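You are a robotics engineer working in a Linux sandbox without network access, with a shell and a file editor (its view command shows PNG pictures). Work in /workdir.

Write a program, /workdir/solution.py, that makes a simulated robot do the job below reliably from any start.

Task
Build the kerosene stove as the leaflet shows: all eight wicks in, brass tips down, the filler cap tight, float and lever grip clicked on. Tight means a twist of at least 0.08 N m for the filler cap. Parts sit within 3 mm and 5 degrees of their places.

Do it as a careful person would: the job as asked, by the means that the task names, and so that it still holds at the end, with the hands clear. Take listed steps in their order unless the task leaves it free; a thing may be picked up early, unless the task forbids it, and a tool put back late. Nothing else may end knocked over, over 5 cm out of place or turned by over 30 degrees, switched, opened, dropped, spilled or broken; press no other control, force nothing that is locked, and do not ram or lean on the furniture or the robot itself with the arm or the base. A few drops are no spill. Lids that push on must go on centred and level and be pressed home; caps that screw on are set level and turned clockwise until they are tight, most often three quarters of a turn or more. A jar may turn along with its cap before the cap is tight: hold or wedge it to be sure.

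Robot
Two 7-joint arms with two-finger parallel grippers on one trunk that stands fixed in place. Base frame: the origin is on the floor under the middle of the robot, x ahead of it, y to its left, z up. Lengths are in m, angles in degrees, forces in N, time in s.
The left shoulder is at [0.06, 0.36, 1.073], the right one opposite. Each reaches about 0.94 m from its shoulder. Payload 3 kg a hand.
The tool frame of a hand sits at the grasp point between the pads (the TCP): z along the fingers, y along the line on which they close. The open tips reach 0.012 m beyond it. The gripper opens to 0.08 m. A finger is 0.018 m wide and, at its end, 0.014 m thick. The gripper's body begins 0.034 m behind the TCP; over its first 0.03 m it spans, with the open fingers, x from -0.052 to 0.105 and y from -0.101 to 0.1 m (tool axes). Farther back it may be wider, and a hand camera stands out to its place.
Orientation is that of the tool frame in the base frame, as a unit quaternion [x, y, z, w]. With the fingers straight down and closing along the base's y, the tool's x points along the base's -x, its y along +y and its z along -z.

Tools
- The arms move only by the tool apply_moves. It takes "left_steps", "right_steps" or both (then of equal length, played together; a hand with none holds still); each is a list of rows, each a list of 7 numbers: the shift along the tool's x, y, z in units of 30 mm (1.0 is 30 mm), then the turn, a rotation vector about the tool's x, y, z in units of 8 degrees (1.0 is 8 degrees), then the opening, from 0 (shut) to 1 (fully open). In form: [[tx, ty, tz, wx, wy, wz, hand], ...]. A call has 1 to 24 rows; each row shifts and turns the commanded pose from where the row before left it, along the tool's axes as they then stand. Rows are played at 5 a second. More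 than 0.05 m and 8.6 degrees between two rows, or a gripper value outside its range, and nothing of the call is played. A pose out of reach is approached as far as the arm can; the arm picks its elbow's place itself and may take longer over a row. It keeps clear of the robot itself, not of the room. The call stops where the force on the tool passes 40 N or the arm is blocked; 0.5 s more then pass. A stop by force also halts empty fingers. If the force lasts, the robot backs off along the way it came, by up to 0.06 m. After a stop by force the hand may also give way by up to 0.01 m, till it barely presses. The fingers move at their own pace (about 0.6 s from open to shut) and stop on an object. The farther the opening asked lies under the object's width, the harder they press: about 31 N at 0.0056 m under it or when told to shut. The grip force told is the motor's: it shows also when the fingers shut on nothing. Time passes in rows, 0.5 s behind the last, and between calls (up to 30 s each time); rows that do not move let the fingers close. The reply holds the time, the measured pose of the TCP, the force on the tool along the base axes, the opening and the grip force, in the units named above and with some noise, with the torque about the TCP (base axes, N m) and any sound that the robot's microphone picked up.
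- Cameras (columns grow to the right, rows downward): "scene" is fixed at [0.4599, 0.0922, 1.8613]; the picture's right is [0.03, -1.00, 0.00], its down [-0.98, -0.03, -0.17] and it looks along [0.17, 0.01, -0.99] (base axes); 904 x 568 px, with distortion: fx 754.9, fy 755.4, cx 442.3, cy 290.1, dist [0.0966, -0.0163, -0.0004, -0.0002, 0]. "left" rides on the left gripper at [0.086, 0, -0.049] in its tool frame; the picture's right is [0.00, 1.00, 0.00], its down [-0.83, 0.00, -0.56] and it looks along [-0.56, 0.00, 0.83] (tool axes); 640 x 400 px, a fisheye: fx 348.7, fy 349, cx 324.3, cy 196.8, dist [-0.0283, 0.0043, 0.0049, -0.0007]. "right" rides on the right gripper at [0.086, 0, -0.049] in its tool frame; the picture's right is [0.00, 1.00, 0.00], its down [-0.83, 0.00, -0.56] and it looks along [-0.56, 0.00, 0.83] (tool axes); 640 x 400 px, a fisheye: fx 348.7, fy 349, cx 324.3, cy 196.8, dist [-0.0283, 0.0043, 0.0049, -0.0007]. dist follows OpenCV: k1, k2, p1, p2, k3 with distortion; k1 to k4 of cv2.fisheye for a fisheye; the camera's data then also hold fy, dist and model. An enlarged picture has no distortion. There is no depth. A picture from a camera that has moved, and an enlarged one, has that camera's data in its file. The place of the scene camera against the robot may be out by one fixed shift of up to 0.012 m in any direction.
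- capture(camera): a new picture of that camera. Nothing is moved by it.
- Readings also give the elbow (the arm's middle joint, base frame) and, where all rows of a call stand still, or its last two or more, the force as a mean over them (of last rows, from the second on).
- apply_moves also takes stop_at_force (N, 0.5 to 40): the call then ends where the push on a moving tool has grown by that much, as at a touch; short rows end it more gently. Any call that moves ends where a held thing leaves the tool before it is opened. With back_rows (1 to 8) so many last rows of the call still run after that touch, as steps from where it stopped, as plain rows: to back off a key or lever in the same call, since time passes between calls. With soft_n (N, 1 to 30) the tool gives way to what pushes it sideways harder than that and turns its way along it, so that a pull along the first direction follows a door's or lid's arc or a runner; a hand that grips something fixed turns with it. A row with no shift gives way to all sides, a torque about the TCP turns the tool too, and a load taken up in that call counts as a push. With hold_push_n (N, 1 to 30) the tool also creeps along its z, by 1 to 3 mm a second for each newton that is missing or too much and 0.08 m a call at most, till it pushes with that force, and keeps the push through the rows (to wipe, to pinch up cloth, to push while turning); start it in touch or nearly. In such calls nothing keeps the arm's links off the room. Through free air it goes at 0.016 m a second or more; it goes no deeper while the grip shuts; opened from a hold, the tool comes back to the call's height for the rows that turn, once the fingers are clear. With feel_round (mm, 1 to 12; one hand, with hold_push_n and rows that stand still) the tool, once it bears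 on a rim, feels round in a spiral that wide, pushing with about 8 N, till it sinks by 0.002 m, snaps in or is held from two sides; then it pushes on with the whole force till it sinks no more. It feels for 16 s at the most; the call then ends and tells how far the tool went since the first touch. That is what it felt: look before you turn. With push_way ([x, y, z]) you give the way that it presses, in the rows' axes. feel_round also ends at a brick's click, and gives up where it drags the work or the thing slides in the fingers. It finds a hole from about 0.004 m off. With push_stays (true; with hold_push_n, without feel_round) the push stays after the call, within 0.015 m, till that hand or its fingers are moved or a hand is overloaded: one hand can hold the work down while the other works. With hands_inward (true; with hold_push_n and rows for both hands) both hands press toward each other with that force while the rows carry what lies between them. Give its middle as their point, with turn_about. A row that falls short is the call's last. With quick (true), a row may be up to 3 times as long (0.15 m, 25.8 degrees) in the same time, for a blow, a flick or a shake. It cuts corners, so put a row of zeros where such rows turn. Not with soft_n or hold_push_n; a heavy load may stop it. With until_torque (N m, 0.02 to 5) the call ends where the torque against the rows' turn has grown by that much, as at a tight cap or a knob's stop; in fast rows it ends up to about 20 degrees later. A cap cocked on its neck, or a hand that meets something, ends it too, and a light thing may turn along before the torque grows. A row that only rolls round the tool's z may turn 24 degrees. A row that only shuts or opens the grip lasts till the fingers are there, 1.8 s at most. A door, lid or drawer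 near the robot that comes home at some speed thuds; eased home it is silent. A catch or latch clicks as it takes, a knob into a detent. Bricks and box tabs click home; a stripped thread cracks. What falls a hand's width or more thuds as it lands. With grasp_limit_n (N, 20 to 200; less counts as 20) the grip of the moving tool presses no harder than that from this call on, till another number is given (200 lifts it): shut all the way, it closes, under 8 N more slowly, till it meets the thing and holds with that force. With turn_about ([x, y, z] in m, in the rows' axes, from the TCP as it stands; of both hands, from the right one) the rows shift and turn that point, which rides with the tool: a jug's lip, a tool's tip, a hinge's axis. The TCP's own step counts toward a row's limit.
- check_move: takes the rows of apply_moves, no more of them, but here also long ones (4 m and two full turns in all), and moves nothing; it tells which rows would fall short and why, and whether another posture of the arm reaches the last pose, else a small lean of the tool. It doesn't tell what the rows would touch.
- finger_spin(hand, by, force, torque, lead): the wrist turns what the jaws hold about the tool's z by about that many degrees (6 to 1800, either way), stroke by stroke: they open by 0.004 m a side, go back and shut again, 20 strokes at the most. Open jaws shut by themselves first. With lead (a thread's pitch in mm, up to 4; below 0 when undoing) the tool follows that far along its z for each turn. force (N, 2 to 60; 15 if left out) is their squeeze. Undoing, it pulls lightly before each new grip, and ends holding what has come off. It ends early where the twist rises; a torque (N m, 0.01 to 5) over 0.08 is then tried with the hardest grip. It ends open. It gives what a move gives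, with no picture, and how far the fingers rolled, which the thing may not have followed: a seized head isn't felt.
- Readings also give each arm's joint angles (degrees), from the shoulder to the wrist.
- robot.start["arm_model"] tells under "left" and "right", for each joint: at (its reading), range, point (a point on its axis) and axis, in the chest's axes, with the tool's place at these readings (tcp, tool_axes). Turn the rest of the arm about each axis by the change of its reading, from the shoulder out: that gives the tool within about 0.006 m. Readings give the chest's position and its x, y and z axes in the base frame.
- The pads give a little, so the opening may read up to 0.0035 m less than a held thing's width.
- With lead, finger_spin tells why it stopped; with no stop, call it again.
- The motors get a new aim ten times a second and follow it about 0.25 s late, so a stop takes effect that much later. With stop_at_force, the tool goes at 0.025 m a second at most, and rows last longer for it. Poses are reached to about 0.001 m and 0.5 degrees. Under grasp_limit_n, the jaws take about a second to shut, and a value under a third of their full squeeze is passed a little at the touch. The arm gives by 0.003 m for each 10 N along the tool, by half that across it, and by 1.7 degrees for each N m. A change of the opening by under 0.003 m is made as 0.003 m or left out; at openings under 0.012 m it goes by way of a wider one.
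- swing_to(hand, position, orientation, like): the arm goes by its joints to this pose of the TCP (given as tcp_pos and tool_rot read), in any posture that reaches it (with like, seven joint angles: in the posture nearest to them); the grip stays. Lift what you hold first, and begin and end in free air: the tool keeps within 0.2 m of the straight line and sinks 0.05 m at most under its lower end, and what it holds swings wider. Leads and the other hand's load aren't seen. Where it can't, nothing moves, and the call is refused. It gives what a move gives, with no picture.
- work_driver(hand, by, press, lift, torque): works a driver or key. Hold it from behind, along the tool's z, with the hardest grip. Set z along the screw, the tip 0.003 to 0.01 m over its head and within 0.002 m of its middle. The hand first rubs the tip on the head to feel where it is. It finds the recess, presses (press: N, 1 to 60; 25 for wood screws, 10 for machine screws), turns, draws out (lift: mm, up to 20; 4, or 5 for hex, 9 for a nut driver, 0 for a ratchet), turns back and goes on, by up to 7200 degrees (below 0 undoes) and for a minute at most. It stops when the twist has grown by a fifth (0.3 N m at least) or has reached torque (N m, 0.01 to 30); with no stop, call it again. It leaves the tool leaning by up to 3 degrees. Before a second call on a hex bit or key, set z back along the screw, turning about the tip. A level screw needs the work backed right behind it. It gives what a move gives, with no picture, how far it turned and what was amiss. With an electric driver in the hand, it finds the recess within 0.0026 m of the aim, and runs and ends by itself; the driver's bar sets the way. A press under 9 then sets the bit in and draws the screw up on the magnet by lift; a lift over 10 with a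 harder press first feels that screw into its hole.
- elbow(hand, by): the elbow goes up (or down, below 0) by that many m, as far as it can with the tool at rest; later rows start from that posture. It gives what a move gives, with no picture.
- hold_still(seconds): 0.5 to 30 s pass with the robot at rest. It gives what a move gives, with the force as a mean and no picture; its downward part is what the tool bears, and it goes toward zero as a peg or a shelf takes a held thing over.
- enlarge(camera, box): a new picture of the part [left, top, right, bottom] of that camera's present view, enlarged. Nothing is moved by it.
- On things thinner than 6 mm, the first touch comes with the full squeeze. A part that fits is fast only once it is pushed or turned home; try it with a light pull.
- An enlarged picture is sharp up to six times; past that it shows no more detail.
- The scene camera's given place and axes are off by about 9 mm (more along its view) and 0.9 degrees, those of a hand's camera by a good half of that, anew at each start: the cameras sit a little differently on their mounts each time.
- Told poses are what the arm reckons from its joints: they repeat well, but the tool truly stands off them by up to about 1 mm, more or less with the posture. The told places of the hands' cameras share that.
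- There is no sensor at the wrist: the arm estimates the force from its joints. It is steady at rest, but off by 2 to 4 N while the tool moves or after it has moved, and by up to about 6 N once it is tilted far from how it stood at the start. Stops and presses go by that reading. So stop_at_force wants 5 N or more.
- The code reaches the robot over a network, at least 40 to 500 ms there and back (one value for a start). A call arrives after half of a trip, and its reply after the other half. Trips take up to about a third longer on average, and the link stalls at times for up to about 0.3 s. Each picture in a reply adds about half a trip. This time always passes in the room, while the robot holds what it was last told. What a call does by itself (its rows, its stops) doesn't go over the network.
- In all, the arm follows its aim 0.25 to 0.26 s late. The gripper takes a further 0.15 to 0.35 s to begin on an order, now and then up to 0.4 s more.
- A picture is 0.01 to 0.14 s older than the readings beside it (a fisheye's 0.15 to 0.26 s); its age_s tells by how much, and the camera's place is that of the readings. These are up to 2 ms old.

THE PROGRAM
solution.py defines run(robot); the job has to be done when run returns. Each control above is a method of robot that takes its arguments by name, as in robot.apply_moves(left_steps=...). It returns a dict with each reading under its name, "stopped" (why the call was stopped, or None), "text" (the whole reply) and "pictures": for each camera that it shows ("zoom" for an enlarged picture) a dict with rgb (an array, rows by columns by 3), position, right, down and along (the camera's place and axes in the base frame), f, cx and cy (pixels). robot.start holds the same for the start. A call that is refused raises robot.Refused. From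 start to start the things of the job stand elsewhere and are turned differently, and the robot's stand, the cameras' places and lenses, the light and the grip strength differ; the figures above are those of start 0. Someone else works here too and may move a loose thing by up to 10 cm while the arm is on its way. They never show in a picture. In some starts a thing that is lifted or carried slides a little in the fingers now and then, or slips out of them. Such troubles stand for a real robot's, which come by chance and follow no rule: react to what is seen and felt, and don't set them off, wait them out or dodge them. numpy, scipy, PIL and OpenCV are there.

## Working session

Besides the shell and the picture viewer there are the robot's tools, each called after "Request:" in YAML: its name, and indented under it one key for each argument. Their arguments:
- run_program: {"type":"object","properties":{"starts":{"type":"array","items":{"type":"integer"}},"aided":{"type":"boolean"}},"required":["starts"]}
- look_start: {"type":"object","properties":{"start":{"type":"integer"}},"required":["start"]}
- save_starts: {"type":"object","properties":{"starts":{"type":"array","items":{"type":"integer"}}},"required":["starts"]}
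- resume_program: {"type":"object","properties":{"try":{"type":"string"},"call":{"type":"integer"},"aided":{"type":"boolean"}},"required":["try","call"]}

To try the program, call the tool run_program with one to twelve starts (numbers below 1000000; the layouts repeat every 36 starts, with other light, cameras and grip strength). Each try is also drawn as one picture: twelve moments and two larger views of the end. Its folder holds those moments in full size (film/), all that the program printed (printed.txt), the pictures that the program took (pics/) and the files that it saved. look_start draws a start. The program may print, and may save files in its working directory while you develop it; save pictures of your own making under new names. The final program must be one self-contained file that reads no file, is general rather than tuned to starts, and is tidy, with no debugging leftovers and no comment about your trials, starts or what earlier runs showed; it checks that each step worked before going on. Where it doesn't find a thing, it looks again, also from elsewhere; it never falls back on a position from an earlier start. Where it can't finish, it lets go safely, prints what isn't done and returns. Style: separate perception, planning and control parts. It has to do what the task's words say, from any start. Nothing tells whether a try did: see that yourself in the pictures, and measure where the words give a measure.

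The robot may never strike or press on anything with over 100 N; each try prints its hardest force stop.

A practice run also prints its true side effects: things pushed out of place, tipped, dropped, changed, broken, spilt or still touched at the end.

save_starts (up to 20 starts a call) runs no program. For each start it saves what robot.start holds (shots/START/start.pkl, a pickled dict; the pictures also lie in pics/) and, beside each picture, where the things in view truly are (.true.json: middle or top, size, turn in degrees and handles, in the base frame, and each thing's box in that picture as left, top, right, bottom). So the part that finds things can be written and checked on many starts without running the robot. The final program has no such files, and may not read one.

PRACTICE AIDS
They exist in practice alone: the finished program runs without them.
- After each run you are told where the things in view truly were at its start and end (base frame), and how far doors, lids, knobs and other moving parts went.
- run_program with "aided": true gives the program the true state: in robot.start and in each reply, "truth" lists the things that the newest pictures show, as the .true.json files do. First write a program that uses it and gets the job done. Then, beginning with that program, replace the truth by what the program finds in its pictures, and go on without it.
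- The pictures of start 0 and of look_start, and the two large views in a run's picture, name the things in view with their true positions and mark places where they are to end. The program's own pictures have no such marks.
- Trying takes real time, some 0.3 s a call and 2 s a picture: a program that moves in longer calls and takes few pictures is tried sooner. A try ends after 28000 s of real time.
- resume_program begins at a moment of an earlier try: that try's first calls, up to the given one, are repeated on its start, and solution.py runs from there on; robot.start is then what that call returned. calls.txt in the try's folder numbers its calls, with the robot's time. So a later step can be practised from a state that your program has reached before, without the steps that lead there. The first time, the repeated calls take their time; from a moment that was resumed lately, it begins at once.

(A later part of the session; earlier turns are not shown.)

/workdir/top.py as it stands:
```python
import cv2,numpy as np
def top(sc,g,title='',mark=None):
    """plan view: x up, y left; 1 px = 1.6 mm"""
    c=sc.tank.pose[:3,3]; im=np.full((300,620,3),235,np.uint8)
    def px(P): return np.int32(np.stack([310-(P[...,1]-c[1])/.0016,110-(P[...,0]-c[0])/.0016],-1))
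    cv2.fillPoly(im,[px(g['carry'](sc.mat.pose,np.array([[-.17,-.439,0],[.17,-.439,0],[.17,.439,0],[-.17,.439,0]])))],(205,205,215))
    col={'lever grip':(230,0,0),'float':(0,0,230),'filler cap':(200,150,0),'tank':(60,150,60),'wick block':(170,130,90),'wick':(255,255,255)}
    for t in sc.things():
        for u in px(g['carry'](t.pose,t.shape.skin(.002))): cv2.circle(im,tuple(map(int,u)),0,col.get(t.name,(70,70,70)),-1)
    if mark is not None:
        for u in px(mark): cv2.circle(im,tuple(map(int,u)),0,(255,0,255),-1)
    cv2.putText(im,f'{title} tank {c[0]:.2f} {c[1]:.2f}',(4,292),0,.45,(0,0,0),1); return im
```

```bash
cd /workdir && cat src/a_geometry.py src/b_shapes.py
```

```text
"""Builds the eight-wick kerosene stove with two arms, by the hand cameras and by touch.

The file has five parts: geometry, the shapes of the things, perception, planning and control.
Lengths are in metres unless a name or a note says millimetres. A pose is a 4 x 4 matrix; the
pose of a part has its origin in the middle of the part's foot and its z along the part's axis.
"""
from collections import namedtuple
from contextlib import suppress
from dataclasses import dataclass

import cv2
import numpy as np
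from scipy.optimize import least_squares
from scipy.spatial.transform import Rotation

MM = 0.001
UP = np.array([0.0, 0.0, 1.0])
HANDS = ("left", "right")


# ======================================================================================
# Geometry
# ======================================================================================

def unit(v):
    return v / np.maximum(np.linalg.norm(v, axis=-1, keepdims=True), 1e-12)


def frame(rotation=np.eye(3), position=(0, 0, 0)):
    """A pose, or a stack of poses, from rotations and positions."""
    rotation, position = np.asarray(rotation, float), np.asarray(position, float)
    pose = np.zeros(np.broadcast_shapes(rotation.shape[:-2], position.shape[:-1]) + (4, 4))
    pose[..., :3, :3], pose[..., :3, 3], pose[..., 3, 3] = rotation, position, 1
    return pose


def shift(x=0.0, y=0.0, z=0.0):
    return frame(position=np.stack(np.broadcast_arrays(x, y, z), -1))


def turn(axis, degrees):
    """The turn, or a stack of turns, about the axis "x", "y" or "z"."""
    vectors = np.radians(np.asarray(degrees, float))[..., None] * np.eye(3)["xyz".index(axis)]
    return frame(Rotation.from_rotvec(vectors.reshape(-1, 3)).as_matrix().reshape(vectors.shape + (3,)))


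def twist(six):
    """The pose for a shift and a rotation vector."""
    six = np.asarray(six, float)
    return frame(Rotation.from_rotvec(six[..., 3:]).as_matrix(), six[..., :3])


def untwist(pose):
    return np.concatenate([pose[..., :3, 3], Rotation.from_matrix(pose[..., :3, :3]).as_rotvec()], -1)


def inverse(pose):
    return np.linalg.inv(pose)


def carry(pose, points):
    """Points given in the frame of a pose (or of a stack of poses), in the frame outside it."""
    points = np.asarray(points, float)
    if points.ndim == 1:
        return pose[..., :3, :3] @ points + pose[..., :3, 3]
    return points @ np.swapaxes(pose[..., :3, :3], -1, -2) + pose[..., None, :3, 3]


def with_axis(position, axis):
    """A pose with its z along the axis and its y level."""
    axis = unit(np.asarray(axis, float))
    side = np.cross(UP, axis)
    side = unit(side) if np.linalg.norm(side) > 1e-4 else np.array([0.0, 1.0, 0.0])
    return frame(np.stack([np.cross(side, axis), side, axis], 1), position)


def polar(radius, degrees):
    return radius * np.cos(np.radians(degrees)), radius * np.sin(np.radians(degrees))


def angle_between(a, b):
    return np.degrees(np.arccos(np.clip(np.sum(unit(a) * unit(b), -1), -1, 1)))


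def lean(pose):
    """By how many degrees the z of a pose leans from the vertical."""
    return angle_between(pose[..., :3, 2], UP)


def heading(pose):
    return np.degrees(np.arctan2(pose[..., 1, 0], pose[..., 0, 0]))


def wrapped(degrees):
    return (degrees + 180) % 360 - 180


def raised(pose, by):
    return shift(z=by) @ pose


def hand_down(yaw, tilt):
    """The tool's turn with its camera toward the heading `yaw` and its fingers leaning that way by `tilt`."""
    return turn("z", yaw) @ turn("y", -np.asarray(tilt)) @ turn("x", 180)


def grid(*axes):
    """Every combination of the values, one array for each axis."""
    return [a.ravel() for a in np.meshgrid(*axes, indexing="ij")]


def spread(points, apart, count):
    """The numbers of the first points that keep apart from one another."""
    chosen = []
    for k, point in enumerate(points):
        if len(chosen) < count and all(np.linalg.norm(point - points[other]) > apart for other in chosen):
            chosen.append(k)
    return np.array(chosen, int)


class Turned:
    """A turned solid: a closed outline of (radius, height) in mm, anticlockwise, about an upright axis.

    The corners named in `faint` make no edge that a camera could rely on, the `blunt` ones only
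    where they bound the solid's image."""

    def __init__(self, outline, at=(0, 0), faint=(), blunt=(), clear=False):
        self.corners = np.array(outline, float) * MM
        self.at = np.array([*at, 0]) * MM
        self.faint, self.blunt, self.clear = faint, blunt, clear
        self.sides = np.roll(self.corners, -1, 0) - self.corners
        self.normals = unit(self.sides[:, ::-1] * [1, -1])
        self.radius = self.corners[:, 0].max()
        self.reach = np.hypot(*self.at[:2]) + self.radius
        self.foot, self.top = self.corners[:, 1].min(), self.corners[:, 1].max()

    def edges(self, eye, spacing):
        """Points and tangents of the rims and flanks that an eye sees if nothing is in between."""
        eye = eye - self.at
        reach, bearing = np.hypot(*eye[:2]), np.arctan2(eye[1], eye[0])
        points, tangents = [np.zeros((0, 3))], [np.zeros((0, 3))]
        for i, (r, z) in enumerate(self.corners):
            if r > 0 and i not in self.faint:
                a = np.linspace(0, 2 * np.pi, int(np.clip(2 * np.pi * r / spacing, 14, 150)), endpoint=False)
                before, after = [n[0] * (reach * np.cos(a - bearing) - r) + n[1] * (eye[2] - z) > 0
                                 for n in (self.normals[i - 1], self.normals[i])]
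                convex = self.sides[i - 1] @ self.normals[i] > 0
                a = a[before ^ after if i in self.blunt else before | after if convex else before & after]
                points.append(np.stack([r * np.cos(a), r * np.sin(a), z + 0 * a], 1))
                tangents.append(np.stack([-np.sin(a), np.cos(a), 0 * a], 1))
            (out, rise), (dr, dz) = self.normals[i], self.sides[i]
            if out > 0.2 and r + dr > 0 and abs(r - rise * (eye[2] - z) / out) < reach:
                spread = np.arccos((r - rise * (eye[2] - z) / out) / reach)
                count = int(np.clip(round(np.hypot(dr, dz) / spacing), 1, 40))
                along = (np.arange(count)[:, None] + 0.5) / count
                for a in (bearing - spread, bearing + spread):
                    line = np.array([dr * np.cos(a), dr * np.sin(a), dz])
                    points.append([r * np.cos(a), r * np.sin(a), z] + along * line)
                    tangents.append(np.tile(unit(line), (count, 1)))
        return np.vstack(points) + self.at, np.vstack(tangents)

    def hides(self, points, eye, slack=0.6 * MM):
        """Which points lie behind this solid as seen from the eye."""
        hidden = np.zeros(len(points), bool)
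        if self.clear:
            return hidden
        start, way = points - self.at, unit(eye - points)
        middle = np.array([0, 0, (self.foot + self.top) / 2])
        near = np.linalg.norm(np.cross(middle - start, way), axis=1) < np.hypot(self.radius, middle[2] - self.foot)
        start, way, far = start[near, None], way[near, None], np.linalg.norm(eye - points[near], axis=1)[:, None]
        (r, z), (dr, dz) = self.corners.T, self.sides.T
        flat = np.abs(dz) < 1e-6
        with np.errstate(divide="ignore", invalid="ignore"):
            t = (z - start[..., 2]) / way[..., 2]
            share = (np.linalg.norm(start[..., :2] + t[..., None] * way[..., :2], axis=-1) - r) / dr
            hit = flat & (t > slack) & (t < far) & (share >= 0) & (share <= 1)
            base, slope = r + dr / dz * (start[..., 2] - z), dr / dz * way[..., 2]
            a = np.sum(way[..., :2] ** 2, -1) - slope ** 2
            b = np.sum(way[..., :2] * start[..., :2], -1) - base * slope
            root = np.sqrt(b ** 2 - a * (np.sum(start[..., :2] ** 2, -1) - base ** 2))
            for t in ((-b - root) / a, (-b + root) / a):
                share = (start[..., 2] + t * way[..., 2] - z) / dz
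                hit |= ~flat & (t > slack) & (t < far) & (share >= 0) & (share <= 1)
        hidden[near] = hit.any(1)
        return hidden

    def skin(self, spacing):
        points = []
        for corner, side in zip(self.corners, self.sides):
            for share in np.linspace(0, 1, int(np.hypot(*side) / spacing) + 1, endpoint=False):
                r, z = corner + share * side
                a = np.linspace(0, 360, int(2 * np.pi * r / spacing) + 6, endpoint=False)
                points.append(np.stack([*polar(r, a), z + 0 * a], 1))
        return np.vstack(points) + self.at

    def pillars(self):
        ends = np.stack([self.corners, self.corners + self.sides], 1)[self.normals[:, 1] > 0.1]
        return [(*self.at[:2], 0, 0, 0, *sorted(e[:, 0]), e[:, 1].max()) for e in ends]


class Block:
    """A box: its ranges in mm along x, y and z, turned by `yaw` about the thing's axis and by `pitch` about its own y."""

    def __init__(self, xs, ys, zs, yaw=0, pitch=0):
        ranges = np.sort(np.array([xs, ys, zs], float)) * MM
        self.pose = turn("z", yaw) @ frame(position=ranges.mean(1)) @ turn("y", pitch)
        self.half = (ranges[:, 1] - ranges[:, 0]) / 2
        self.reach, self.top = np.hypot(*np.abs(ranges[:2]).max(1)), ranges[2, 1]

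    def edges(self, eye, spacing):
        eye = carry(inverse(self.pose), eye)
        points, tangents = [np.zeros((0, 3))], [np.zeros((0, 3))]
        for k, a, b in zip(*grid(range(3), (-1, 1), (-1, 1))):
            i, j = (k + 1) % 3, (k + 2) % 3
            if a * eye[i] > self.half[i] or b * eye[j] > self.half[j]:
                count = int(np.clip(2 * self.half[k] / spacing, 1, 80))
                line = np.zeros((count, 3))
                line[:, i], line[:, j], line[:, k] = a, b, (2 * np.arange(count) + 1) / count - 1
                points.append(line * self.half)
                tangents.append(np.tile(self.pose[:3, k], (count, 1)))
        return carry(self.pose, np.vstack(points)), np.vstack(tangents)

    def hides(self, points, eye, slack=0.6 * MM):
        back = inverse(self.pose)
        start, way = carry(back, points), carry(back, eye) - carry(back, points)
        far = np.linalg.norm(way, axis=1)
        with np.errstate(divide="ignore", invalid="ignore"):
            t = np.stack([(side * self.half - start) / unit(way) for side in (-1, 1)])
        return np.minimum(t.max(0).min(1), far) > np.maximum(t.min(0).max(1), 0) + slack

    def skin(self, spacing):
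        cells = np.stack(grid(*[np.linspace(-1, 1, int(2 * h / spacing) + 2) for h in self.half]), 1)
        return carry(self.pose, cells[np.abs(cells).max(1) == 1] * self.half)

    def pillars(self):
        return [(*self.pose[:2, 3], heading(self.pose), *self.half[:2], 0, 0, self.top)]


class Wire:
    """A straight edge between two points (mm) that hides nothing."""

    def __init__(self, start, end):
        self.ends = np.array([start, end], float) * MM
        self.reach, self.top = np.hypot(*self.ends[:, :2].T).max(), self.ends[:, 2].max()

    def edges(self, eye, spacing):
        line = self.ends[1] - self.ends[0]
        count = int(np.linalg.norm(line) / spacing) + 1
        return self.ends[0] + np.outer((np.arange(count) + 0.5) / count, line), np.tile(unit(line), (count, 1))

    def hides(self, points, eye):
        return np.zeros(len(points), bool)


class Shape:
    """A thing made of solids.

    `tint` weighs brightness, redness and yellowness by how well they show the thing's edges."""

    def __init__(self, solids, tint=(1.0, 1.0, 1.0)):
        self.solids, self.tint = solids, tint
        self.radius = max(s.reach for s in solids)
        self.height = max(s.top for s in solids)
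        self.middle = np.array([0, 0, self.height / 2])
        self.size = np.hypot(self.radius, self.height / 2)

    def hides(self, points, eye):
        hidden = np.zeros(len(points), bool)
        for solid in self.solids:
            hidden |= solid.hides(points, eye)
        return hidden

    def edges(self, eye, spacing):
        points, tangents = (np.vstack(p) for p in zip(*[s.edges(eye, spacing) for s in self.solids]))
        seen = ~self.hides(points, eye)
        return points[seen], tangents[seen]

    def skin(self, spacing=5 * MM):
        """Points all over the thing."""
        return np.vstack([s.skin(spacing) for s in self.solids])

    def pillars(self, pose):
        """The thing as upright pillars that reach down to the floor.

        A pillar is a ring round a rectangle: x, y, heading, half length, half width, the ring's
        inner and outer distance from the rectangle, and its top."""
        if lean(pose) > 10:
            level = turn("z", np.degrees(np.arctan2(pose[1, 2], pose[0, 2])))
            skins = [carry(inverse(level) @ pose, s.skin(self.size / 4)) for s in self.solids]
            return np.array([[*carry(level, (s.min(0) + s.max(0)) / 2)[:2], heading(level),
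                              *np.ptp(s, axis=0)[:2] / 2, 0, 0, s[:, 2].max()] for s in skins])
        rows = np.array([row for s in self.solids for row in s.pillars()], float)
        rows[:, [0, 1, 7]] = carry(pose, rows[:, [0, 1, 7]])
        rows[:, 2] += heading(pose)
        rows[:, 7] += np.sin(np.radians(lean(pose))) * (rows[:, 3] + rows[:, 6])
        return rows


# ======================================================================================
# The things: their shapes (mm), their seats on the tank and where to hold them
# ======================================================================================

def tube(inside, outside, foot, top, at=(0, 0)):
    return Turned([(inside, foot), (outside, foot), (outside, top), (inside, top)], at)


def place(at, height, yaw=0):
    return shift(at[0] * MM, at[1] * MM, height * MM) @ turn("z", yaw)


WICK_TUBES = [polar(42, 22.5 + 45 * k) for k in range(8)]
LEG_ANGLES = (0, 120, 240)
LEG_SOCKETS = [polar(85.7, a) for a in LEG_ANGLES]
NECK, FLOAT_SOCKET, LEVER_PIN = polar(84, 180), polar(84, -60), polar(114.1, 60)
RACK_HOLES = list(zip(*grid((-19, 19), (-57, -19, 19, 57))))

TANK = Shape([
    Turned([(0, 0), (99, 0), (99, 51.5), (0, 51.5)], faint=(1,)),
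    Turned([(0, 50), (70.1, 50), (70.1, 58.4), (60.7, 58.4), (60.7, 65.5), (48.5, 65.5), (48.5, 72.5),
            (28.1, 72.5), (28.1, 79.5), (0, 79.5)], faint=(1, 3, 5, 7)),
    *[tube(5.24, 6.4, 72, 84.5, at) for at in WICK_TUBES],
    *[tube(6.6, 8.4, 50, 59.6, at) for at in LEG_SOCKETS],
    tube(8.1, 9.6, 50, 63.6, NECK), tube(7.6, 9.85, 50, 64.3, FLOAT_SOCKET), tube(0, 3, 58, 69.3, LEVER_PIN),
    Block((70, 121), (-6, 6), (55, 58), yaw=60)])
RACK = Shape([Block((-34, 34), (-74, 74), (0, 45.3))], tint=(1, 1.5, 1.5))
MAT_THICKNESS, TALLEST = 10.6 * MM, 0.15
MAT = Shape([Block((-170, 170), (-439, 439), (-0.2, 0))], tint=(1, 1.5, 1.5))
LEAFLET_ROOM = Shape([Block((x, 600), (-700, 700), (0, 1.75 * (x - 170))) for x in range(185, 336, 25)])

WICK = Shape([Turned([(0, 0), (1.8, 0), (3.5, 5), (3.5, 91.7), (0, 91.7)], blunt=(1, 2))])
GRIP = Shape([Turned([(0, 14), (3.4, 14), (3.4, 1.3), (4.3, 0), (8.4, 0), (11.5, 4.6), (11.5, 19), (7.9, 23), (0, 23)],
                     faint=(1,), blunt=(5, 6))], tint=(0.5, 2, 0))
FLOAT = Shape([Turned([(0, 0), (4.9, 0), (6, 2.2), (6, 9.9), (11, 9.9), (11, 13.8), (0, 13.8)], faint=(3,), blunt=(1, 2, 4, 5)),
               Turned([(0, 13.8), (10, 13.8), (10, 24), (7, 27.7), (0, 27.7)], blunt=(2, 3), clear=True),
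               Turned([(0, 20.5), (4.5, 20.5), (3.6, 24), (0, 24)], blunt=(1, 2))], tint=(1, 1.5, 0.5))
CAP = Shape([Turned([(0, 11), (11.3, 11), (11.3, 1.9), (12.4, 0), (15, 0), (15, 13), (14.2, 14), (0, 14)], faint=(1,))],
            tint=(1, 1, 1.5))
THREAD_LENGTH, THREAD_DEGREES = 4 * MM, 720
INNER = Shape([tube(30.3, 32.4, 0, 90)])
OUTER = Shape([tube(50.3, 52.5, 0, 87)])
JACKET = Shape([tube(63.0, 65.2, 0, 82)])
PLATE = Shape([Turned([(0, 0), (28, 0), (30, 4.3), (30, 6), (37, 6), (37, 7.8), (7, 9.7), (7, 20), (0, 20)])])
STAND = Shape([tube(76, 92.8, 118.7, 123.2), *[tube(0, 4.5, 0, 118.7, at) for at in LEG_SOCKETS],
               *[Block((46.7, 91.8), (-2.3, 2.3), (123.2, 139.8), yaw=a) for a in LEG_ANGLES]], tint=(1, 0.3, 0.3))


def fingers(width, stroke=0.0):
    """The two fingers in the tool frame, with the room that they take in shutting by `stroke`."""
    gap, shut = width / MM / 2, (width - stroke) / MM / 2
    steps = [(0, 14.5, -6.5, 12), (8, 19, -12, -6.5), (8, 24, -17.5, -12), (8, 28, -34, -17.5)]
    return Shape([Block((-9.3, 9.3), (side * (shut + inner), side * (gap + outer)), (back, front))
                  for side in (-1, 1) for inner, outer, back, front in steps])


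PALM = Shape([Block((-half, half), (-101, 101), (back, front))
              for half, back, front in ((22, -48, -34), (25, -62, -48), (28, -77, -62), (32, -125, -77))])
WRIST = Shape([Block((-52, -22), (-21, 21), (-90, -43)), Block((71, 101), (-17, 17), (-65, -37), pitch=-34),
               Block((30, 70), (-15, 15), (-95, -55)), tube(0, 46, -280, -125)])
PADS = Shape([Wire(np.multiply(start, (1, side, 1)), np.multiply(end, (1, side, 1))) for side in (-1, 1) for start, end in (
    ((8.7, 40.8, 9.7), (8.7, 52.5, 9.7)), ((8.7, 49.5, -4.6), (8.7, 49.5, 8.4)), ((8.7, 54.45, -3.6), (8.7, 54.45, 7.4)),
    ((8.7, 41, -5.4), (8.7, 47.5, -5.4)), ((-8.7, 40.8, -5.6), (-8.7, 47.5, -5.6)), ((-8, 48.4, -5.6), (7, 48.4, -5.6)),
    ((-8.7, 40.15, -5.1), (-8.7, 40.15, 0.4)))], tint=(1, 0.3, 0.3))
FULL_WIDTH, TIP, PAD_HALF, PAD_MIDDLE = 0.08, 12 * MM, 9.3 * MM, 2.75 * MM


@dataclass
class Kind:
    """A kind of part. Lengths are in mm, heights from the part's foot."""
    step: int               # its number in the leaflet
    name: str
    shape: Shape
    seats: list             # its places, in the tank's frame
    lows: tuple             # how far down the fingertips come, the best first
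    width: float            # its thickness between the pads
    play: tuple             # how much wider the jaws open to come round it, and to let it go
    drops: tuple            # the heights over its seat from which it may be let go, the best first
    wall: float = 0         # how far from its axis it is held
    sides: int = 0          # how many ways round it fits; 0 for any
    cues: tuple = ()        # for a small part, the mixes of brightness, redness and yellowness that show it
    colour: tuple = ()      # and its own redness and yellowness
    fixing: str = ""        # what is done to it on its seat
    carrier: str = ""       # the part that it sits on, if not the tank


RED, DARK, YELLOW, BRASS, WHITE = (0, 1, -0.3), (-1, 0, 0), (0, 0, 1), (0.2, -1.8, 1), (1, 0, -0.7)
KINDS = [
    Kind(2, "lever grip", GRIP, [place(LEVER_PIN, 58.1)], (5, 11), 23, (14, 10), (1.8, 5),
         cues=(RED,), colour=(0.9, 0.55), fixing="click"),
    Kind(2, "float", FLOAT, [place(FLOAT_SOCKET, 54.8)], (14.5,), 20.4, (14, 10), (2.6,),
         cues=(RED, DARK), colour=(0.07, 0.09), fixing="click"),
    Kind(2, "filler cap", CAP, [place(NECK, 53.6)], (3.2, 6), 30, (12, 6), (4.3,),
         cues=(BRASS, YELLOW), colour=(0.28, 0.88), fixing="screw"),
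    Kind(3, "wick", WICK, [place(at, 8.4) for at in WICK_TUBES], (76,), 7, (13, 10), (30, 40, 50)),
    Kind(4, "inner sleeve", INNER, [place((0, 0), 72.4)], (71,), 65, (15, 10), (1.5,)),
    Kind(5, "outer sleeve", OUTER, [place((0, 0), 65.4)], (78,), 2.2, (12, 4), (2, 4, 6, 9, 13), wall=51.4),
    Kind(6, "heat jacket", JACKET, [place((0, 0), 58.4)], (72,), 2.2, (12, 5), (20, 23, 26), wall=64.1),
    Kind(7, "flame plate", PLATE, [place((0, 0), 156.4)], (10.5,), 14, (14, 10), (1.5,), carrier="inner sleeve"),
    Kind(8, "pot stand", STAND, [place((0, 0), 52.4)], (119,), 46.1, (14, 10), (2,), wall=69.75, sides=3)]
```

```bash
cd /workdir && pkill -f t5.py; cat src/c_vision.py
```

```text
# ======================================================================================
# Perception
# ======================================================================================

def camera_pose(picture):
    axes = Rotation.from_matrix(np.stack([picture["right"], picture["down"], picture["along"]], 1))
    return frame(axes.as_matrix(), picture["position"])


class View:
    """An enlarged picture of a hand camera, with the camera's corrected pose."""

    def __init__(self, picture, tool, lens, mount, width):
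        self.tool = frame((camera_pose(picture) @ inverse(lens))[:3, :3], tool[:3, 3])
        self.told = self.tool @ lens
        self.pose = self.told @ mount
        self.f, self.centre = picture["f"], np.array([picture["cx"], picture["cy"]])
        self.rgb = picture["rgb"]
        self.hidden_by = [(fingers(width), self.tool), (PALM, self.tool)]
        red, green, blue = np.moveaxis(np.log(self.rgb.astype(np.float32) + 14), 2, 0)
        self.colour = np.stack([(red + green + blue) / 3, red - green, (red + green) / 2 - blue], 2)
        self.fields = {}        # worked out for one tint at a time

    @property
    def eye(self):
        return self.pose[:3, 3]

    def project(self, points):
        local = (points - self.eye) @ self.pose[:3, :3]
        return self.centre + self.f * local[..., :2] / np.maximum(local[..., 2:], 1e-3)

    def rays(self, pixels):
        local = np.concatenate([(pixels - self.centre) / self.f, np.ones(pixels.shape[:-1] + (1,))], -1)
        return unit(local @ self.pose[:3, :3].T)

    def pixel_size(self, points):
        return (points - self.eye) @ self.pose[:3, 2] / self.f

    def frames(self, pixels):
        return np.all((pixels > 3) & (pixels < np.array(self.rgb.shape[1::-1]) - 4), -1)

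    def shows(self, points, others=()):
        """Which points are in the picture and not behind the hand or one of the (shape, pose) given."""
        seen = self.frames(self.project(points))
        for shape, pose in (*self.hidden_by, *others):
            back = inverse(pose)
            seen[seen] = ~shape.hides(carry(back, points[seen]), carry(back, self.eye))
        return seen

    def tinted(self, tint):
        if tint not in self.fields:
            self.fields = {tint: cv2.GaussianBlur(self.colour * np.float32(tint), (0, 0), 1.0)}
        return self.fields[tint]

    def edge_field(self, tint, blur):
        image, blur = self.tinted(tint), max(round(blur * 2) / 2, 0.6)
        if blur not in self.fields:
            self.fields[blur] = edge_field(image, blur)
        return self.fields[blur]


def sample(image, pixels):
    """The image at any array of pixel positions."""
    flat = pixels.reshape(-1, 2).astype(np.float32)
    padded = np.zeros((-(-len(flat) // 1024) * 1024 + 1024, 2), np.float32)
    padded[:len(flat)] = flat
    values = cv2.remap(image, padded.reshape(-1, 1024, 2), None, cv2.INTER_LINEAR, borderMode=cv2.BORDER_REPLICATE)
    return values.reshape(len(padded), -1)[:len(flat)].reshape(pixels.shape[:-1] + image.shape[2:])


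def edge_field(image, blur):
    """For each pixel the cosine and sine of twice the direction across its edge, scaled by how clear that is."""
    gx, gy = cv2.Sobel(image, -1, 1, 0, scale=1 / 8), cv2.Sobel(image, -1, 0, 1, scale=1 / 8)
    tensor = np.stack([(gx * gx - gy * gy).sum(2), (2 * gx * gy).sum(2), (gx * gx + gy * gy).sum(2)], 2)
    floor = max(4 * float(np.percentile(tensor[::4, ::4, 2], 30)), 0.008 ** 2)
    tensor = cv2.GaussianBlur(tensor, (0, 0), blur)
    return tensor[..., :2] / (tensor[..., 2:] + 2 * floor)


def visible_edges(view, shape, pose, others=(), spacing=None):
    """The edge points of a shape that a view shows, and their tangents, in the base frame."""
    spacing = spacing or max(shape.size / 25, 5 * view.pixel_size(carry(pose, shape.middle)))
    points, tangents = shape.edges(carry(inverse(pose), view.eye), spacing)
    points, tangents = carry(pose, points), tangents @ pose[:3, :3].T
    seen = view.shows(points, others)
    return points[seen], tangents[seen]


def edge_support(view, tint, points, tangents, tolerance):
    """From -1 to 1 for each point: how clearly the picture has an edge there that runs along the tangent."""
    pixels = view.project(points)
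    along = unit(view.project(points + tangents * MM) - pixels)
    blur = np.clip(tolerance / np.median(view.pixel_size(points)), 0.5, 12)
    field = sample(view.edge_field(tint, blur), pixels)
    return field[..., 0] * (along[..., 1] ** 2 - along[..., 0] ** 2) - field[..., 1] * 2 * along[..., 0] * along[..., 1]


def support(views, shape, pose, others=(), tolerance=0.3 * MM):
    """The support of all edge points of a shape that the views show."""
    values = [np.zeros(0)]
    for view in views:
        points, tangents = visible_edges(view, shape, pose, others)
        if len(points):
            values.append(edge_support(view, shape.tint, points, tangents, tolerance))
    return np.concatenate(values)


def score(views, shape, pose, others=()):
    """How well the views bear out a shape at a pose: near 0 where it is not, over 0.5 where it is."""
    values = support(views, shape, pose, others)
    return values.sum() / (len(values) + 5)


def evidence(views, shape, pose, moves, tolerance, others=()):
    """For each of a stack of small moves (in the base frame), how much speaks for the shape at the moved pose."""
    total = np.zeros(len(moves))
    for view in views:
        points, tangents = visible_edges(view, shape, pose, others)
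        if len(points):
            step = len(points) // 250 + 1
            moved, turned = carry(moves, points[::step]), tangents[::step] @ np.swapaxes(moves[:, :3, :3], 1, 2)
            total += (edge_support(view, shape.tint, moved, turned, tolerance) - 0.3).sum(1) * step
    return total


def best_move(views, shape, pose, moves, tolerance, others=()):
    return moves[np.argmax(evidence(views, shape, pose, moves, tolerance, others))] @ pose


def nearest_edges(view, tint, points, tangents, reach):
    """For each point, the plane through the eye and the picture's edge beside it, and a weight for it."""
    pixels = view.project(points)
    along = unit(view.project(points + tangents * MM) - pixels)
    across = along[:, ::-1] * [1, -1]
    width = max(reach / np.median(view.pixel_size(points)), 1.5)
    steps = np.arange(-np.ceil(width) - 1, np.ceil(width) + 1.1, 0.5)
    line = pixels[:, None] + across[:, None] * steps[:, None]
    values = sum(sample(view.tinted(tint), line + k * along[:, None]) for k in (-1.5, 0, 1.5)) / 3
    slope, steps = np.linalg.norm(values[:, 2:] - values[:, :-2], axis=2), steps[1:-1]
    peaks = (slope[:, 1:-1] >= slope[:, :-2]) & (slope[:, 1:-1] > slope[:, 2:])
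    merit = peaks * np.sqrt(slope[:, 1:-1]) * np.exp(-0.7 * (steps[1:-1] / width) ** 2)
    row, best = np.arange(len(points)), np.argmax(merit, 1) + 1
    before, top, after = slope[row, best - 1], slope[row, best], slope[row, best + 1]
    offset = steps[best] + np.clip(0.25 * (before - after) / np.minimum(before - 2 * top + after, -1e-9), -0.5, 0.5)
    found = pixels + across * offset[:, None]
    normals = unit(np.cross(view.rays(found), view.rays(found + along)))
    return normals, peaks.any(1) * top ** 2 / (top ** 2 + 0.025 ** 2)


def refine(views, shape, pose, freedom, reaches, others=(), anchor=None, expected=None):
    """Moves a pose till the shape's edges lie on the edges in the views.

    `freedom` tells how far it may stray from the expected pose along (mm) and about (degrees) the axes
    of the `anchor` frame; `reaches` (mm) are how far off an edge is sought in each round."""
    expected = pose if expected is None else expected
    anchor = frame(position=expected[:3, 3]) if anchor is None else anchor
    stiffness = 1 / np.maximum(np.array(freedom) * np.repeat([MM, np.pi / 180], 3), 1e-7) ** 2
    back = inverse(anchor)
    for reach in np.array(reaches) * MM:
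        planes = []
        for view in views:
            points, tangents = visible_edges(view, shape, pose, others)
            if len(points):
                normals, weights = nearest_edges(view, shape.tint, points, tangents, reach)
                noise = np.maximum(reach / 4, 0.6 * view.pixel_size(points))
                planes.append((carry(inverse(pose), points), normals @ anchor[:3, :3],
                               normals @ (view.eye - anchor[:3, 3]), weights, noise))
        if not planes:
            break
        points, normals, levels, weights, noise = (np.concatenate(p) for p in zip(*planes))
        for _ in range(4):
            local = carry(back @ pose, points)
            miss = np.sum(local * normals, 1) - levels
            slopes = np.hstack([normals, np.cross(local, normals)])
            trust = weights / (noise ** 2 + miss ** 2) / 8
            strayed = untwist(back @ pose @ inverse(expected) @ anchor)
            step = np.linalg.solve((slopes.T * trust) @ slopes + np.diag(stiffness),
                                   -(slopes.T * trust) @ miss - stiffness * strayed)
            pose = anchor @ twist(strayed + step) @ back @ expected
    return pose
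```

```bash
cd /workdir && cat src/d_scene.py
```

```text
def slides(span, step, rise=(0,)):
    """Level shifts in a square grid (mm), at each of the rises."""
    way = np.arange(-span, span + step / 2, step)
    return shift(*np.array(grid(way, way, rise)) * MM)


def about(point, moves):
    """Moves about a point, as moves in the base frame."""
    return frame(position=point) @ moves @ frame(position=-point)


def green_rings(view):
    """Where the middle of the tank would be for each of the largest green patches in a view."""
    green = cv2.morphologyEx(np.uint8(view.tinted((1, 1, 1))[..., 1] < -0.12), cv2.MORPH_CLOSE, np.ones((7, 7)))
    outlines, middles = cv2.findContours(green, cv2.RETR_EXTERNAL, cv2.CHAIN_APPROX_NONE)[0], []
    for hull in sorted(map(cv2.convexHull, outlines), key=cv2.contourArea)[:-4:-1]:
        rays = view.rays(hull[:, 0].astype(float))
        span = max(angle_between(rays[:, None], rays).max(), 1)
        middles.append(view.eye + view.rays(np.array(cv2.minAreaRect(hull)[0])) * 99 * MM / np.sin(np.radians(span / 2)))
    return middles


def find_tank(view):
    """The tank's pose in a view that it mostly fills, or None."""
    for middle in green_rings(view)[:1]:
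        pose = fit_tank(view, frame(position=middle - 30 * MM * UP))
        if score([view], TANK, pose) > 0.3:
            return pose
    return None


def fit_tank(view, pose):
    """The tank's pose in one view from a rough one, whichever way it is turned."""
    way = unit(carry(pose, TANK.middle) - view.eye)
    for span, step, depths in ((33, 3, np.arange(-45, 46, 9)), (5, 1, (-8, -4, 0, 4, 8))):
        moves = frame(position=np.outer(depths, way) * MM)[:, None] @ slides(span, step)
        pose = best_move([view], TANK, pose, moves.reshape(-1, 4, 4), (0.8 + 0.4 * step) * MM)
    pose = refine([view], TANK, pose, (9, 9, 9, 1, 1, 0), (3, 2))
    pose = best_move([view], TANK, pose, about(pose[:3, 3], turn("z", np.arange(0, 360, 1.5))), 0.8 * MM)
    return refine([view], TANK, pose, (9, 9, 9, 2, 2, 2), (2, 1.5, 1, 1, 0.7))


def find_tcp(view):
    """Where a view of the open fingers has the point between their pads, in the camera's frame; or None."""
    view.hidden_by = []
    pose = best_move([view], PADS, view.tool, slides(12, 1.2, np.arange(-12, 12.1, 1.2)), 0.7 * MM)
    pose = refine([view], PADS, pose, (3, 3, 3, 0.7, 0.7, 0.7), (1.5, 1, 0.7, 0.5))
    return carry(inverse(view.pose), pose[:3, 3]) if score([view], PADS, pose) > 0.5 else None


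def calibrate(lens, views, sightings, tcp):
    """How a camera really sits on its mount, the tank's pose, and how far the views are still at odds.

    `sightings` are the tank's pose as each view has it, `tcp` is what find_tcp gave."""
    marks = np.array([[*polar(0.06, a), 0.075] for a in range(0, 360, 90)])
    seen = [carry(inverse(v.pose) @ pose, marks) for v, pose in zip(views, sightings)]

    def tank_pose(numbers):
        return shift(*numbers[6:9]) @ turn("z", numbers[9])

    def misses(numbers):
        mount = twist(numbers[:6])
        off = [carry(v.told @ mount, s) - carry(tank_pose(numbers), marks) for v, s in zip(views, seen)]
        pads = np.zeros(3) if tcp is None else 4 * carry(lens @ mount, tcp)
        return np.concatenate([np.ravel(off) / MM, pads / MM, numbers[:3] / (8 * MM), numbers[3:6] / 0.015])

    fit = least_squares(misses, [0, 0, 0, 0, 0, 0, *sightings[0][:3, 3], heading(sightings[0])], x_scale="jac")
    return twist(fit.x[:6]), tank_pose(fit.x), np.abs(fit.fun[:-9]).max() * MM


def level_plane(centre, height, cell, behind):
    """A grid of points over the table, from its front to some way behind the centre."""
    xs, ys = np.arange(-0.29, behind, cell), np.arange(-0.6, 0.6, cell)
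    return np.stack(np.broadcast_arrays(xs[:, None], ys, height), -1) + centre


def peaks(values, count, apart):
    """The places of the highest peaks of a map."""
    tops = np.argwhere(values == cv2.dilate(values, np.ones((2 * apart + 1, 2 * apart + 1))))
    return [tuple(top) for top in tops[np.argsort(-values[tuple(tops.T)])[:count]]]


def outline_places(views, shape, rest, yaws, centre, count):
    """The poses at which a shape's outline from above shows best; it lies as in `rest`, turned by one of the yaws."""
    cell = 2 * MM
    points, tangents = shape.edges(carry(inverse(rest), 50 * UP), cell)
    points, tangents = carry(rest, points), tangents @ rest[:3, :3].T
    height = np.median(points[:, 2])
    level = np.abs(points[:, 2] - height) < 3 * MM
    plane = level_plane(centre, height, cell, 0.25)
    field, seen_by = np.zeros((2,) + plane.shape[:2], np.float32), np.zeros(plane.shape[:2], np.float32)
    for view in views:
        seen = view.shows(plane.reshape(-1, 3)).reshape(seen_by.shape)
        if seen.any():
            seen_by += seen
            for layer, way in zip(field, unit(np.array([[1.0, 0, 0], [1, 1, 0]]))):
                layer[seen] += edge_support(view, shape.tint, plane[seen], way, 0.8 * cell)
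    field /= np.maximum(seen_by, 1)
    half, maps = int(np.linalg.norm(points[level, :2], axis=1).max() / cell) + 1, []
    for yaw in yaws:
        cells = np.round(carry(turn("z", yaw), points[level])[:, :2] / cell).astype(int) + half
        twice = 2 * (np.arctan2(tangents[level, 1], tangents[level, 0]) + np.radians(yaw))
        kernels = np.zeros((2, 2 * half + 1, 2 * half + 1), np.float32)
        np.add.at(kernels, (slice(None), *cells.T), [np.cos(twice), np.sin(twice)])
        maps.append(sum(cv2.filter2D(f, -1, k, borderType=cv2.BORDER_CONSTANT) for f, k in zip(field, kernels)))
    return [shift(*plane[top][:2], centre[2]) @ turn("z", yaws[np.argmax([m[top] for m in maps])]) @ rest
            for top in peaks(np.max(maps, 0), count, 5)]


def spot_places(views, cues, centre, others, count):
    """The points at which a short, small spot stands out best in all the cues, where the views see past the other things."""
    plane = level_plane(centre, 0.01, 2.5 * MM, 0.13)
    total, seen_by = np.zeros(plane.shape[:2] + (len(cues),), np.float32), np.zeros(plane.shape[:2], np.float32)
    ends = np.int32(np.round(polar(9, np.arange(0, 180, 15)))).T
    bars = [cv2.line(np.zeros((19, 19), np.uint8), (9 - x, 9 - y), (9 + x, 9 + y), 1) for x, y in ends.tolist()]
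    for view in views:
        seen = view.shows(plane.reshape(-1, 3), others).reshape(seen_by.shape)
        seen = cv2.erode(np.uint8(seen), np.ones((3, 3))) > 0
        seen_by += seen
        colours = sample(view.tinted((1, 1, 1)), view.project(plane))
        for k, cue in enumerate(cues):
            values = colours @ np.float32(cue)
            around = np.max([cv2.dilate(np.where(seen, cv2.erode(np.where(seen, values, 9), bar), -9), bar) for bar in bars], 0)
            total[..., k] += cv2.GaussianBlur(np.where(seen, values - around, 0) ** 2, (0, 0), 2)
    spots = np.prod(total / (cv2.GaussianBlur(seen_by, (0, 0), 2)[..., None] + 0.5), 2)
    return [plane[top] for top in peaks(spots, count, 6)]


def white_ridges(views, points):
    """How clearly the views have something narrow and white at each of the points."""
    total, seen_by = np.zeros(points.shape[:-1], np.float32), np.zeros(points.shape[:-1], np.float32)
    for view in views:
        disc = cv2.getStructuringElement(cv2.MORPH_ELLIPSE, (int(13 * MM * view.f / (view.eye[2] - points[..., 2].min())),) * 2)
        ridges = cv2.morphologyEx(view.tinted((1, 1, 1)) @ np.float32(WHITE), cv2.MORPH_TOPHAT, disc)
        ridges = cv2.morphologyEx(ridges, cv2.MORPH_OPEN, np.ones((len(disc) // 4,) * 2))
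        pixels = view.project(points)
        seen = view.frames(pixels)
        total[seen] += sample(np.minimum(ridges, 0.25), pixels[seen])
        seen_by += seen
    return total / (seen_by + 1)


def wick_places(views, centre, others, count):
    """The likeliest poses of a wick that lies or leans anywhere among the other things, whichever end its tip is."""
    cell = 3 * MM
    room = np.stack([level_plane(centre, height, cell, 0.13) for height in np.arange(-7 * MM, 0.105, cell)], 2)
    ridges = white_ridges(views, room)

    def cells(points):
        return tuple(np.moveaxis(np.clip(np.round((points - room[0, 0, 0]) / cell).astype(int), 0, np.array(ridges.shape) - 1), -1, 0))

    taken = np.vstack([carry(pose, shape.skin(cell)) for shape, pose in others])
    for beside in np.stack(grid(*[(-cell, 0, cell)] * 3), 1):
        ridges[cells(taken + beside)] = 0
    tilt, yaw = grid(np.arange(10, 91, 4), np.arange(0, 360, 4))
    axes, along = hand_down(yaw, tilt)[:, :3, 2], np.linspace(-0.04, 0.04, 17)[:, None]
    middles, found = room.reshape(-1, 3)[np.argsort(-ridges.ravel())[:1200]], []
    for middle in middles:
        values = np.sqrt(ridges[cells(middle + along * axes[:, None])]).mean(1)
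        found.append((values.max(), with_axis(middle, axes[np.argmax(values)])))
    poses = np.array([pose for _, pose in sorted(found, key=lambda entry: -entry[0])])
    return poses[spread(poses[:, :3, 3], 0.025, count)] @ frame(position=-WICK.middle)


ANY_AXES = [np.array([*polar(np.sin(np.radians(tilt)), yaw), np.cos(np.radians(tilt))])
            for tilt, count in ((0, 1), (20, 8), (40, 14), (65, 14), (93, 22), (120, 10), (150, 8), (180, 1))
            for yaw in np.arange(count) * 360 / count]


def any_poses(views, shape, point, floor, others, count):
    """The likeliest poses of a small thing that lies any way up near a point, on or just under the floor's height."""
    moves, skin, found = slides(10.5, 1.5, (-10.5, -7, -3.5, 0)), shape.skin(), []
    for axis in ANY_AXES:
        pose = with_axis([*point[:2], floor], axis) @ frame(position=-shape.middle)
        pose = raised(pose, floor - carry(pose, skin)[:, 2].min())
        values = evidence(views, shape, pose, moves, 1.0 * MM, others)
        found.append((values.max(), moves[np.argmax(values)] @ pose))
    return [pose for _, pose in sorted(found, key=lambda entry: -entry[0])[:count]]


class Thing:
    """Something on the table, and where it was last seen."""

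    def __init__(self, name, shape, kind=None, seat=None):
        self.name, self.shape, self.kind, self.seat = name, shape, kind, seat
        self.small = bool(kind and kind.cues)
        self.round = bool(kind and not kind.sides)
        self.pose = self.last_seen = None
        self.fitted = False

    @property
    def middle(self):
        return carry(self.pose, self.shape.middle)

    def lose(self):
        """Notes that the thing is not where it was thought to be."""
        if self.pose is not None:
            self.last_seen, self.pose = self.middle, None


class Scene:
    """What is known of the things on the table."""

    def __init__(self):
        self.tank, self.rack, self.mat = Thing("tank", TANK), Thing("wick block", RACK), Thing("mat", MAT)
        self.parts = [Thing(kind.name, kind.shape, kind, seat) for kind in KINDS for seat in kind.seats]
        self.unseen = None

    @property
    def floor(self):
        """The height of the mat's top."""
        return self.tank.pose[2, 3]

    def things(self, *left_out):
        return [t for t in (self.tank, self.rack, *self.parts) if t.pose is not None and t not in left_out]

    def bodies(self, *left_out):
        return [(t.shape, t.pose) for t in self.things(*left_out)]

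    def seat(self, part):
        """The pose in which a part belongs."""
        seat = self.tank.pose @ part.seat
        for carrier in self.parts:
            if carrier.name == part.kind.carrier and carrier.fitted:
                seat[:2, 3] = carry(carrier.pose, carrier.shape.height * UP)[:2]
        return seat

    def move_tank(self, pose):
        """Notes a new pose of the tank, which takes the fitted parts along."""
        for part in self.parts:
            if part.fitted:
                part.pose = pose @ inverse(self.tank.pose) @ part.pose
        self.tank.pose = pose

    def ground(self):
        """The mat and the table as pillars, or the height up to which things may stand that are not yet seen."""
        if self.unseen is not None:
            return np.array([[0, 0, 0, 2, 2, 0, 0, self.unseen]])
        return np.vstack([MAT.pillars(self.mat.pose), [0, 0, 0, 2, 2, 0, 0, self.floor - MAT_THICKNESS]])

    def obstacles(self, *left_out):
        """All that stands on the ground as pillars, with the room behind the mat in which the leaflet leans."""
        pillars = [shape.pillars(pose) for shape, pose in self.bodies(*left_out)]
        if self.tank.pose is not None:
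            mat = shift(-0.055) @ frame(position=self.tank.pose[:3, 3]) if self.mat.pose is None else self.mat.pose
            pillars.append(LEAFLET_ROOM.pillars(mat))
        return np.vstack([np.zeros((1, 8)), *pillars])

    def strays(self, distance, *left_out):
        """Pillars over all places that the loose parts would take if they were moved by some distance."""
        loose = [t for t in self.things(self.tank, self.rack, *left_out) if distance and not t.fitted and t.shape is not WICK]
        return [[*t.middle[:2], 0, 0, 0, 0, t.shape.radius + distance, t.shape.pillars(t.pose)[:, 7].max()] for t in loose]

    def pillars(self, *left_out):
        return np.vstack([self.ground(), self.obstacles(*left_out)])

    def score(self, views, thing, pose):
        return score(views, thing.shape, pose, self.bodies(thing))

    def fit(self, views, thing, pose):
        """The pose of a thing near a rough one; upright and on the mat where the views come close to that."""
        shape, others, spin = thing.shape, self.bodies(thing), 0 if thing.round else 5
        if thing.kind is None or shape is WICK and lean(pose) < 1:
            pose = best_move(views, shape, pose, slides(3, 1), 0.8 * MM, others)
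            return refine(views, shape, pose, (3, 3, 0, 0, 0, spin), (2, 1.5, 1, 1), others)
        if not thing.round:
            turns = about(pose[:3, 3], turn("z", np.arange(0, 360 / thing.kind.sides, 2)))
            pose = best_move(views, shape, pose, turns, 2 * MM, others)
        tilt, reaches = (15, (2, 1.5, 1.5, 1, 1, 0.7, 0.5)) if thing.small else (5, (5, 4, 3, 2, 2, 1.5, 1, 1))
        pose = refine(views, shape, pose, (5, 5, 5, tilt, tilt, spin), reaches, others, pose @ shift(z=0.7 * shape.height))
        if lean(pose) < 15:
            upright = shift(*carry(pose, shape.middle)[:2], self.floor) @ turn("z", heading(pose))
            upright = refine(views, shape, upright, (3, 3, 0, 0, 0, spin), (1.5, 1, 0.7), others)
            if self.score(views, thing, upright) > self.score(views, thing, pose) - 0.05:
                return upright
        return pose

    def has_colour(self, views, part, pose):
        """Whether what the views show at a pose is more like this small part in colour than like the others."""
        points = carry(pose, part.shape.solids[0].skin(4 * MM))
        colours = [sample(view.colour, view.project(points[view.shows(points, self.bodies(part))])) for view in views]
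        colours = np.vstack([np.zeros((1, 3)), *colours])[:, 1:]
        return part.kind is min((kind for kind in KINDS if kind.colour),
                                key=lambda kind: np.linalg.norm(np.median(colours, 0) - kind.colour))

    def choose(self, views, thing, poses, least):
        """Gives a thing the fitted pose that the views bear out best, or None if no score reaches `least`."""
        poses = [self.fit(views, thing, pose) for pose in poses]
        scores = [self.score(views, thing, pose) * (not thing.small or self.has_colour(views, thing, pose)) for pose in poses]
        thing.lose()
        if max(scores, default=0) >= least:
            thing.pose = poses[np.argmax(scores)]
        DBG(thing, scores, poses)
        return thing.pose is not None

    def find(self, views, thing):
        """Looks for one of the larger things all over the table."""
        centre, shape = self.tank.pose[:3, 3], thing.shape
        if thing is self.mat:
            return self.choose(views, thing, outline_places(views, shape, np.eye(4), np.arange(-12, 12.1, 0.5), centre, 1), 0.4)
        if shape is WICK:
            poses = [self.rack.pose @ place(at, 0) for at in RACK_HOLES]
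        else:
            poses = outline_places(views, shape, np.eye(4), np.arange(0, 180, 4) if thing is self.rack else [0], centre, 6)
        poses = [pose for pose in poses if all(np.linalg.norm((pose - t.pose)[:2, 3]) > t.shape.radius
                                               for t in self.things(thing, self.rack))]
        if shape is WICK:
            return any(self.choose(views, thing, [pose], 0.35) for pose in poses)
        return self.choose(views, thing, poses, 0.45)

    def find_tank_again(self, views):
        """Looks for the tank all over the table; False if it isn't seen."""
        poses = []
        for pose in outline_places(views, TANK, np.eye(4), [0], self.tank.pose[:3, 3], 3):
            pose = best_move(views, TANK, pose, about(pose[:3, 3], turn("z", np.arange(0, 360, 1.5))), 1 * MM)
            poses.append(refine(views, TANK, pose, (3, 3, 0, 0, 0, 3), (3, 2, 1.5, 1)))
        scores = [score(views, TANK, pose) for pose in poses]
        DBG("tank again", np.array(scores))
        if max(scores) > 0.35:
            self.move_tank(poses[np.argmax(scores)])
        return max(scores) > 0.35

    def spots(self, views, part):
        """The likeliest points for a small part."""
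        spots = spot_places(views, part.kind.cues, self.tank.pose[:3, 3], self.bodies(part), 6)
        spots = [spot for spot in spots if all(np.linalg.norm(spot - t.middle) > 0.017 for t in self.things(part) if t.small)]
        return spots[:2] + ([] if part.last_seen is None else [part.last_seen]) + spots[2:4]

    def follow(self, views, thing, span):
        """The pose of a thing that has at most slid `span` mm since it was last seen, and its score."""
        shape, others = thing.shape, self.bodies(thing)
        spin = 0 if thing.round and lean(thing.pose) < 10 else 2
        pose = best_move(views, shape, thing.pose, slides(span, 1), 0.8 * MM, others)
        pose = refine(views, shape, pose, (2, 2, 0, 0, 0, spin), (1.5, 1, 0.7, 0.5), others, frame(position=thing.middle))
        return pose, self.score(views, thing, pose)

    def register(self, view):
        """Shifts a view from afar so that it has the tank where the tank is; False if it doesn't show the tank."""
        others = self.bodies(self.tank)
        pose = best_move([view], TANK, self.tank.pose, slides(6, 1), 1 * MM, others)
        pose = refine([view], TANK, pose, (2, 2, 2, 0, 0, 0), (2, 1.5, 1, 0.7), others)
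        shown = self.score([view], self.tank, pose) > 0.35
        view.pose = frame(position=(self.tank.pose - pose)[:3, 3]) @ view.pose
        return shown

    def likeliest(self, views, part, poses):
        """The first of some poses unless a later one is clearly borne out better, and its score."""
        scores = [self.score(views, part, pose) for pose in poses]
        best = np.argmax(scores - 0.04 * np.arange(len(poses)))
        DBG("  likeliest", np.array(scores))
        return poses[best], scores[best]

    def in_hand(self, views, part, tool):
        """The pose of a part that may have slid or swung between the pads, and its score."""
        shape, others, pads = part.shape, self.bodies(part), tool @ shift(z=PAD_MIDDLE)
        droop = 5 if part.kind.wall else 1
        freedom = np.array([2, 0.3, 2, droop, 4, droop / 2])
        reaches = (3, 2, 1.5, 1, 1, 0.7) if part.kind.wall else (1.5, 1, 1, 0.7, 0.5)
        along, out, swing, sag = grid(np.arange(-8, 8.1, 2), np.arange(-4, 12.1, 2), np.arange(-24, 24.1, 2),
                                      np.arange(-8, 8.1, 2) if part.kind.wall else [0])
        slips = pads @ shift(along * MM, 0, out * MM) @ turn("y", swing) @ turn("x", sag) @ inverse(pads)
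        slipped = best_move(views, shape, part.pose, slips, 1.2 * MM, others)
        return self.likeliest(views, part, [refine(views, shape, pose, share * freedom, reaches, others, pads)
                                            for pose, share in ((part.pose, 0.15), (part.pose, 1), (slipped, 1))])

    def on_seat(self, views, part, highest):
        """The pose of a part that was let go on its seat and may stand up to `highest` over it, and its score."""
        shape, others, seat, moves = part.shape, self.bodies(part), self.seat(part), slides(2, 1)
        poses = raised(seat, np.arange(0, highest, 1.5 * MM))
        values = np.array([evidence(views, shape, pose, moves, 0.6 * MM, others) for pose in poses])
        rises = [0, *{top[0] for top in peaks(values.max(1, keepdims=True), 3, 1)} - {0}]
        poses = [moves[np.argmax(values[rise])] @ poses[rise] for rise in rises]
        freedom = (1.5, 1.5, 1.5, 2, 2, 0 if part.round else 2)
        return self.likeliest(views, part, [refine(views, shape, pose, freedom, (1.5, 1, 1, 0.7), others,
                                                   pose @ shift(z=0.7 * shape.height)) for pose in poses])


def DBG(*a):
    pass
```

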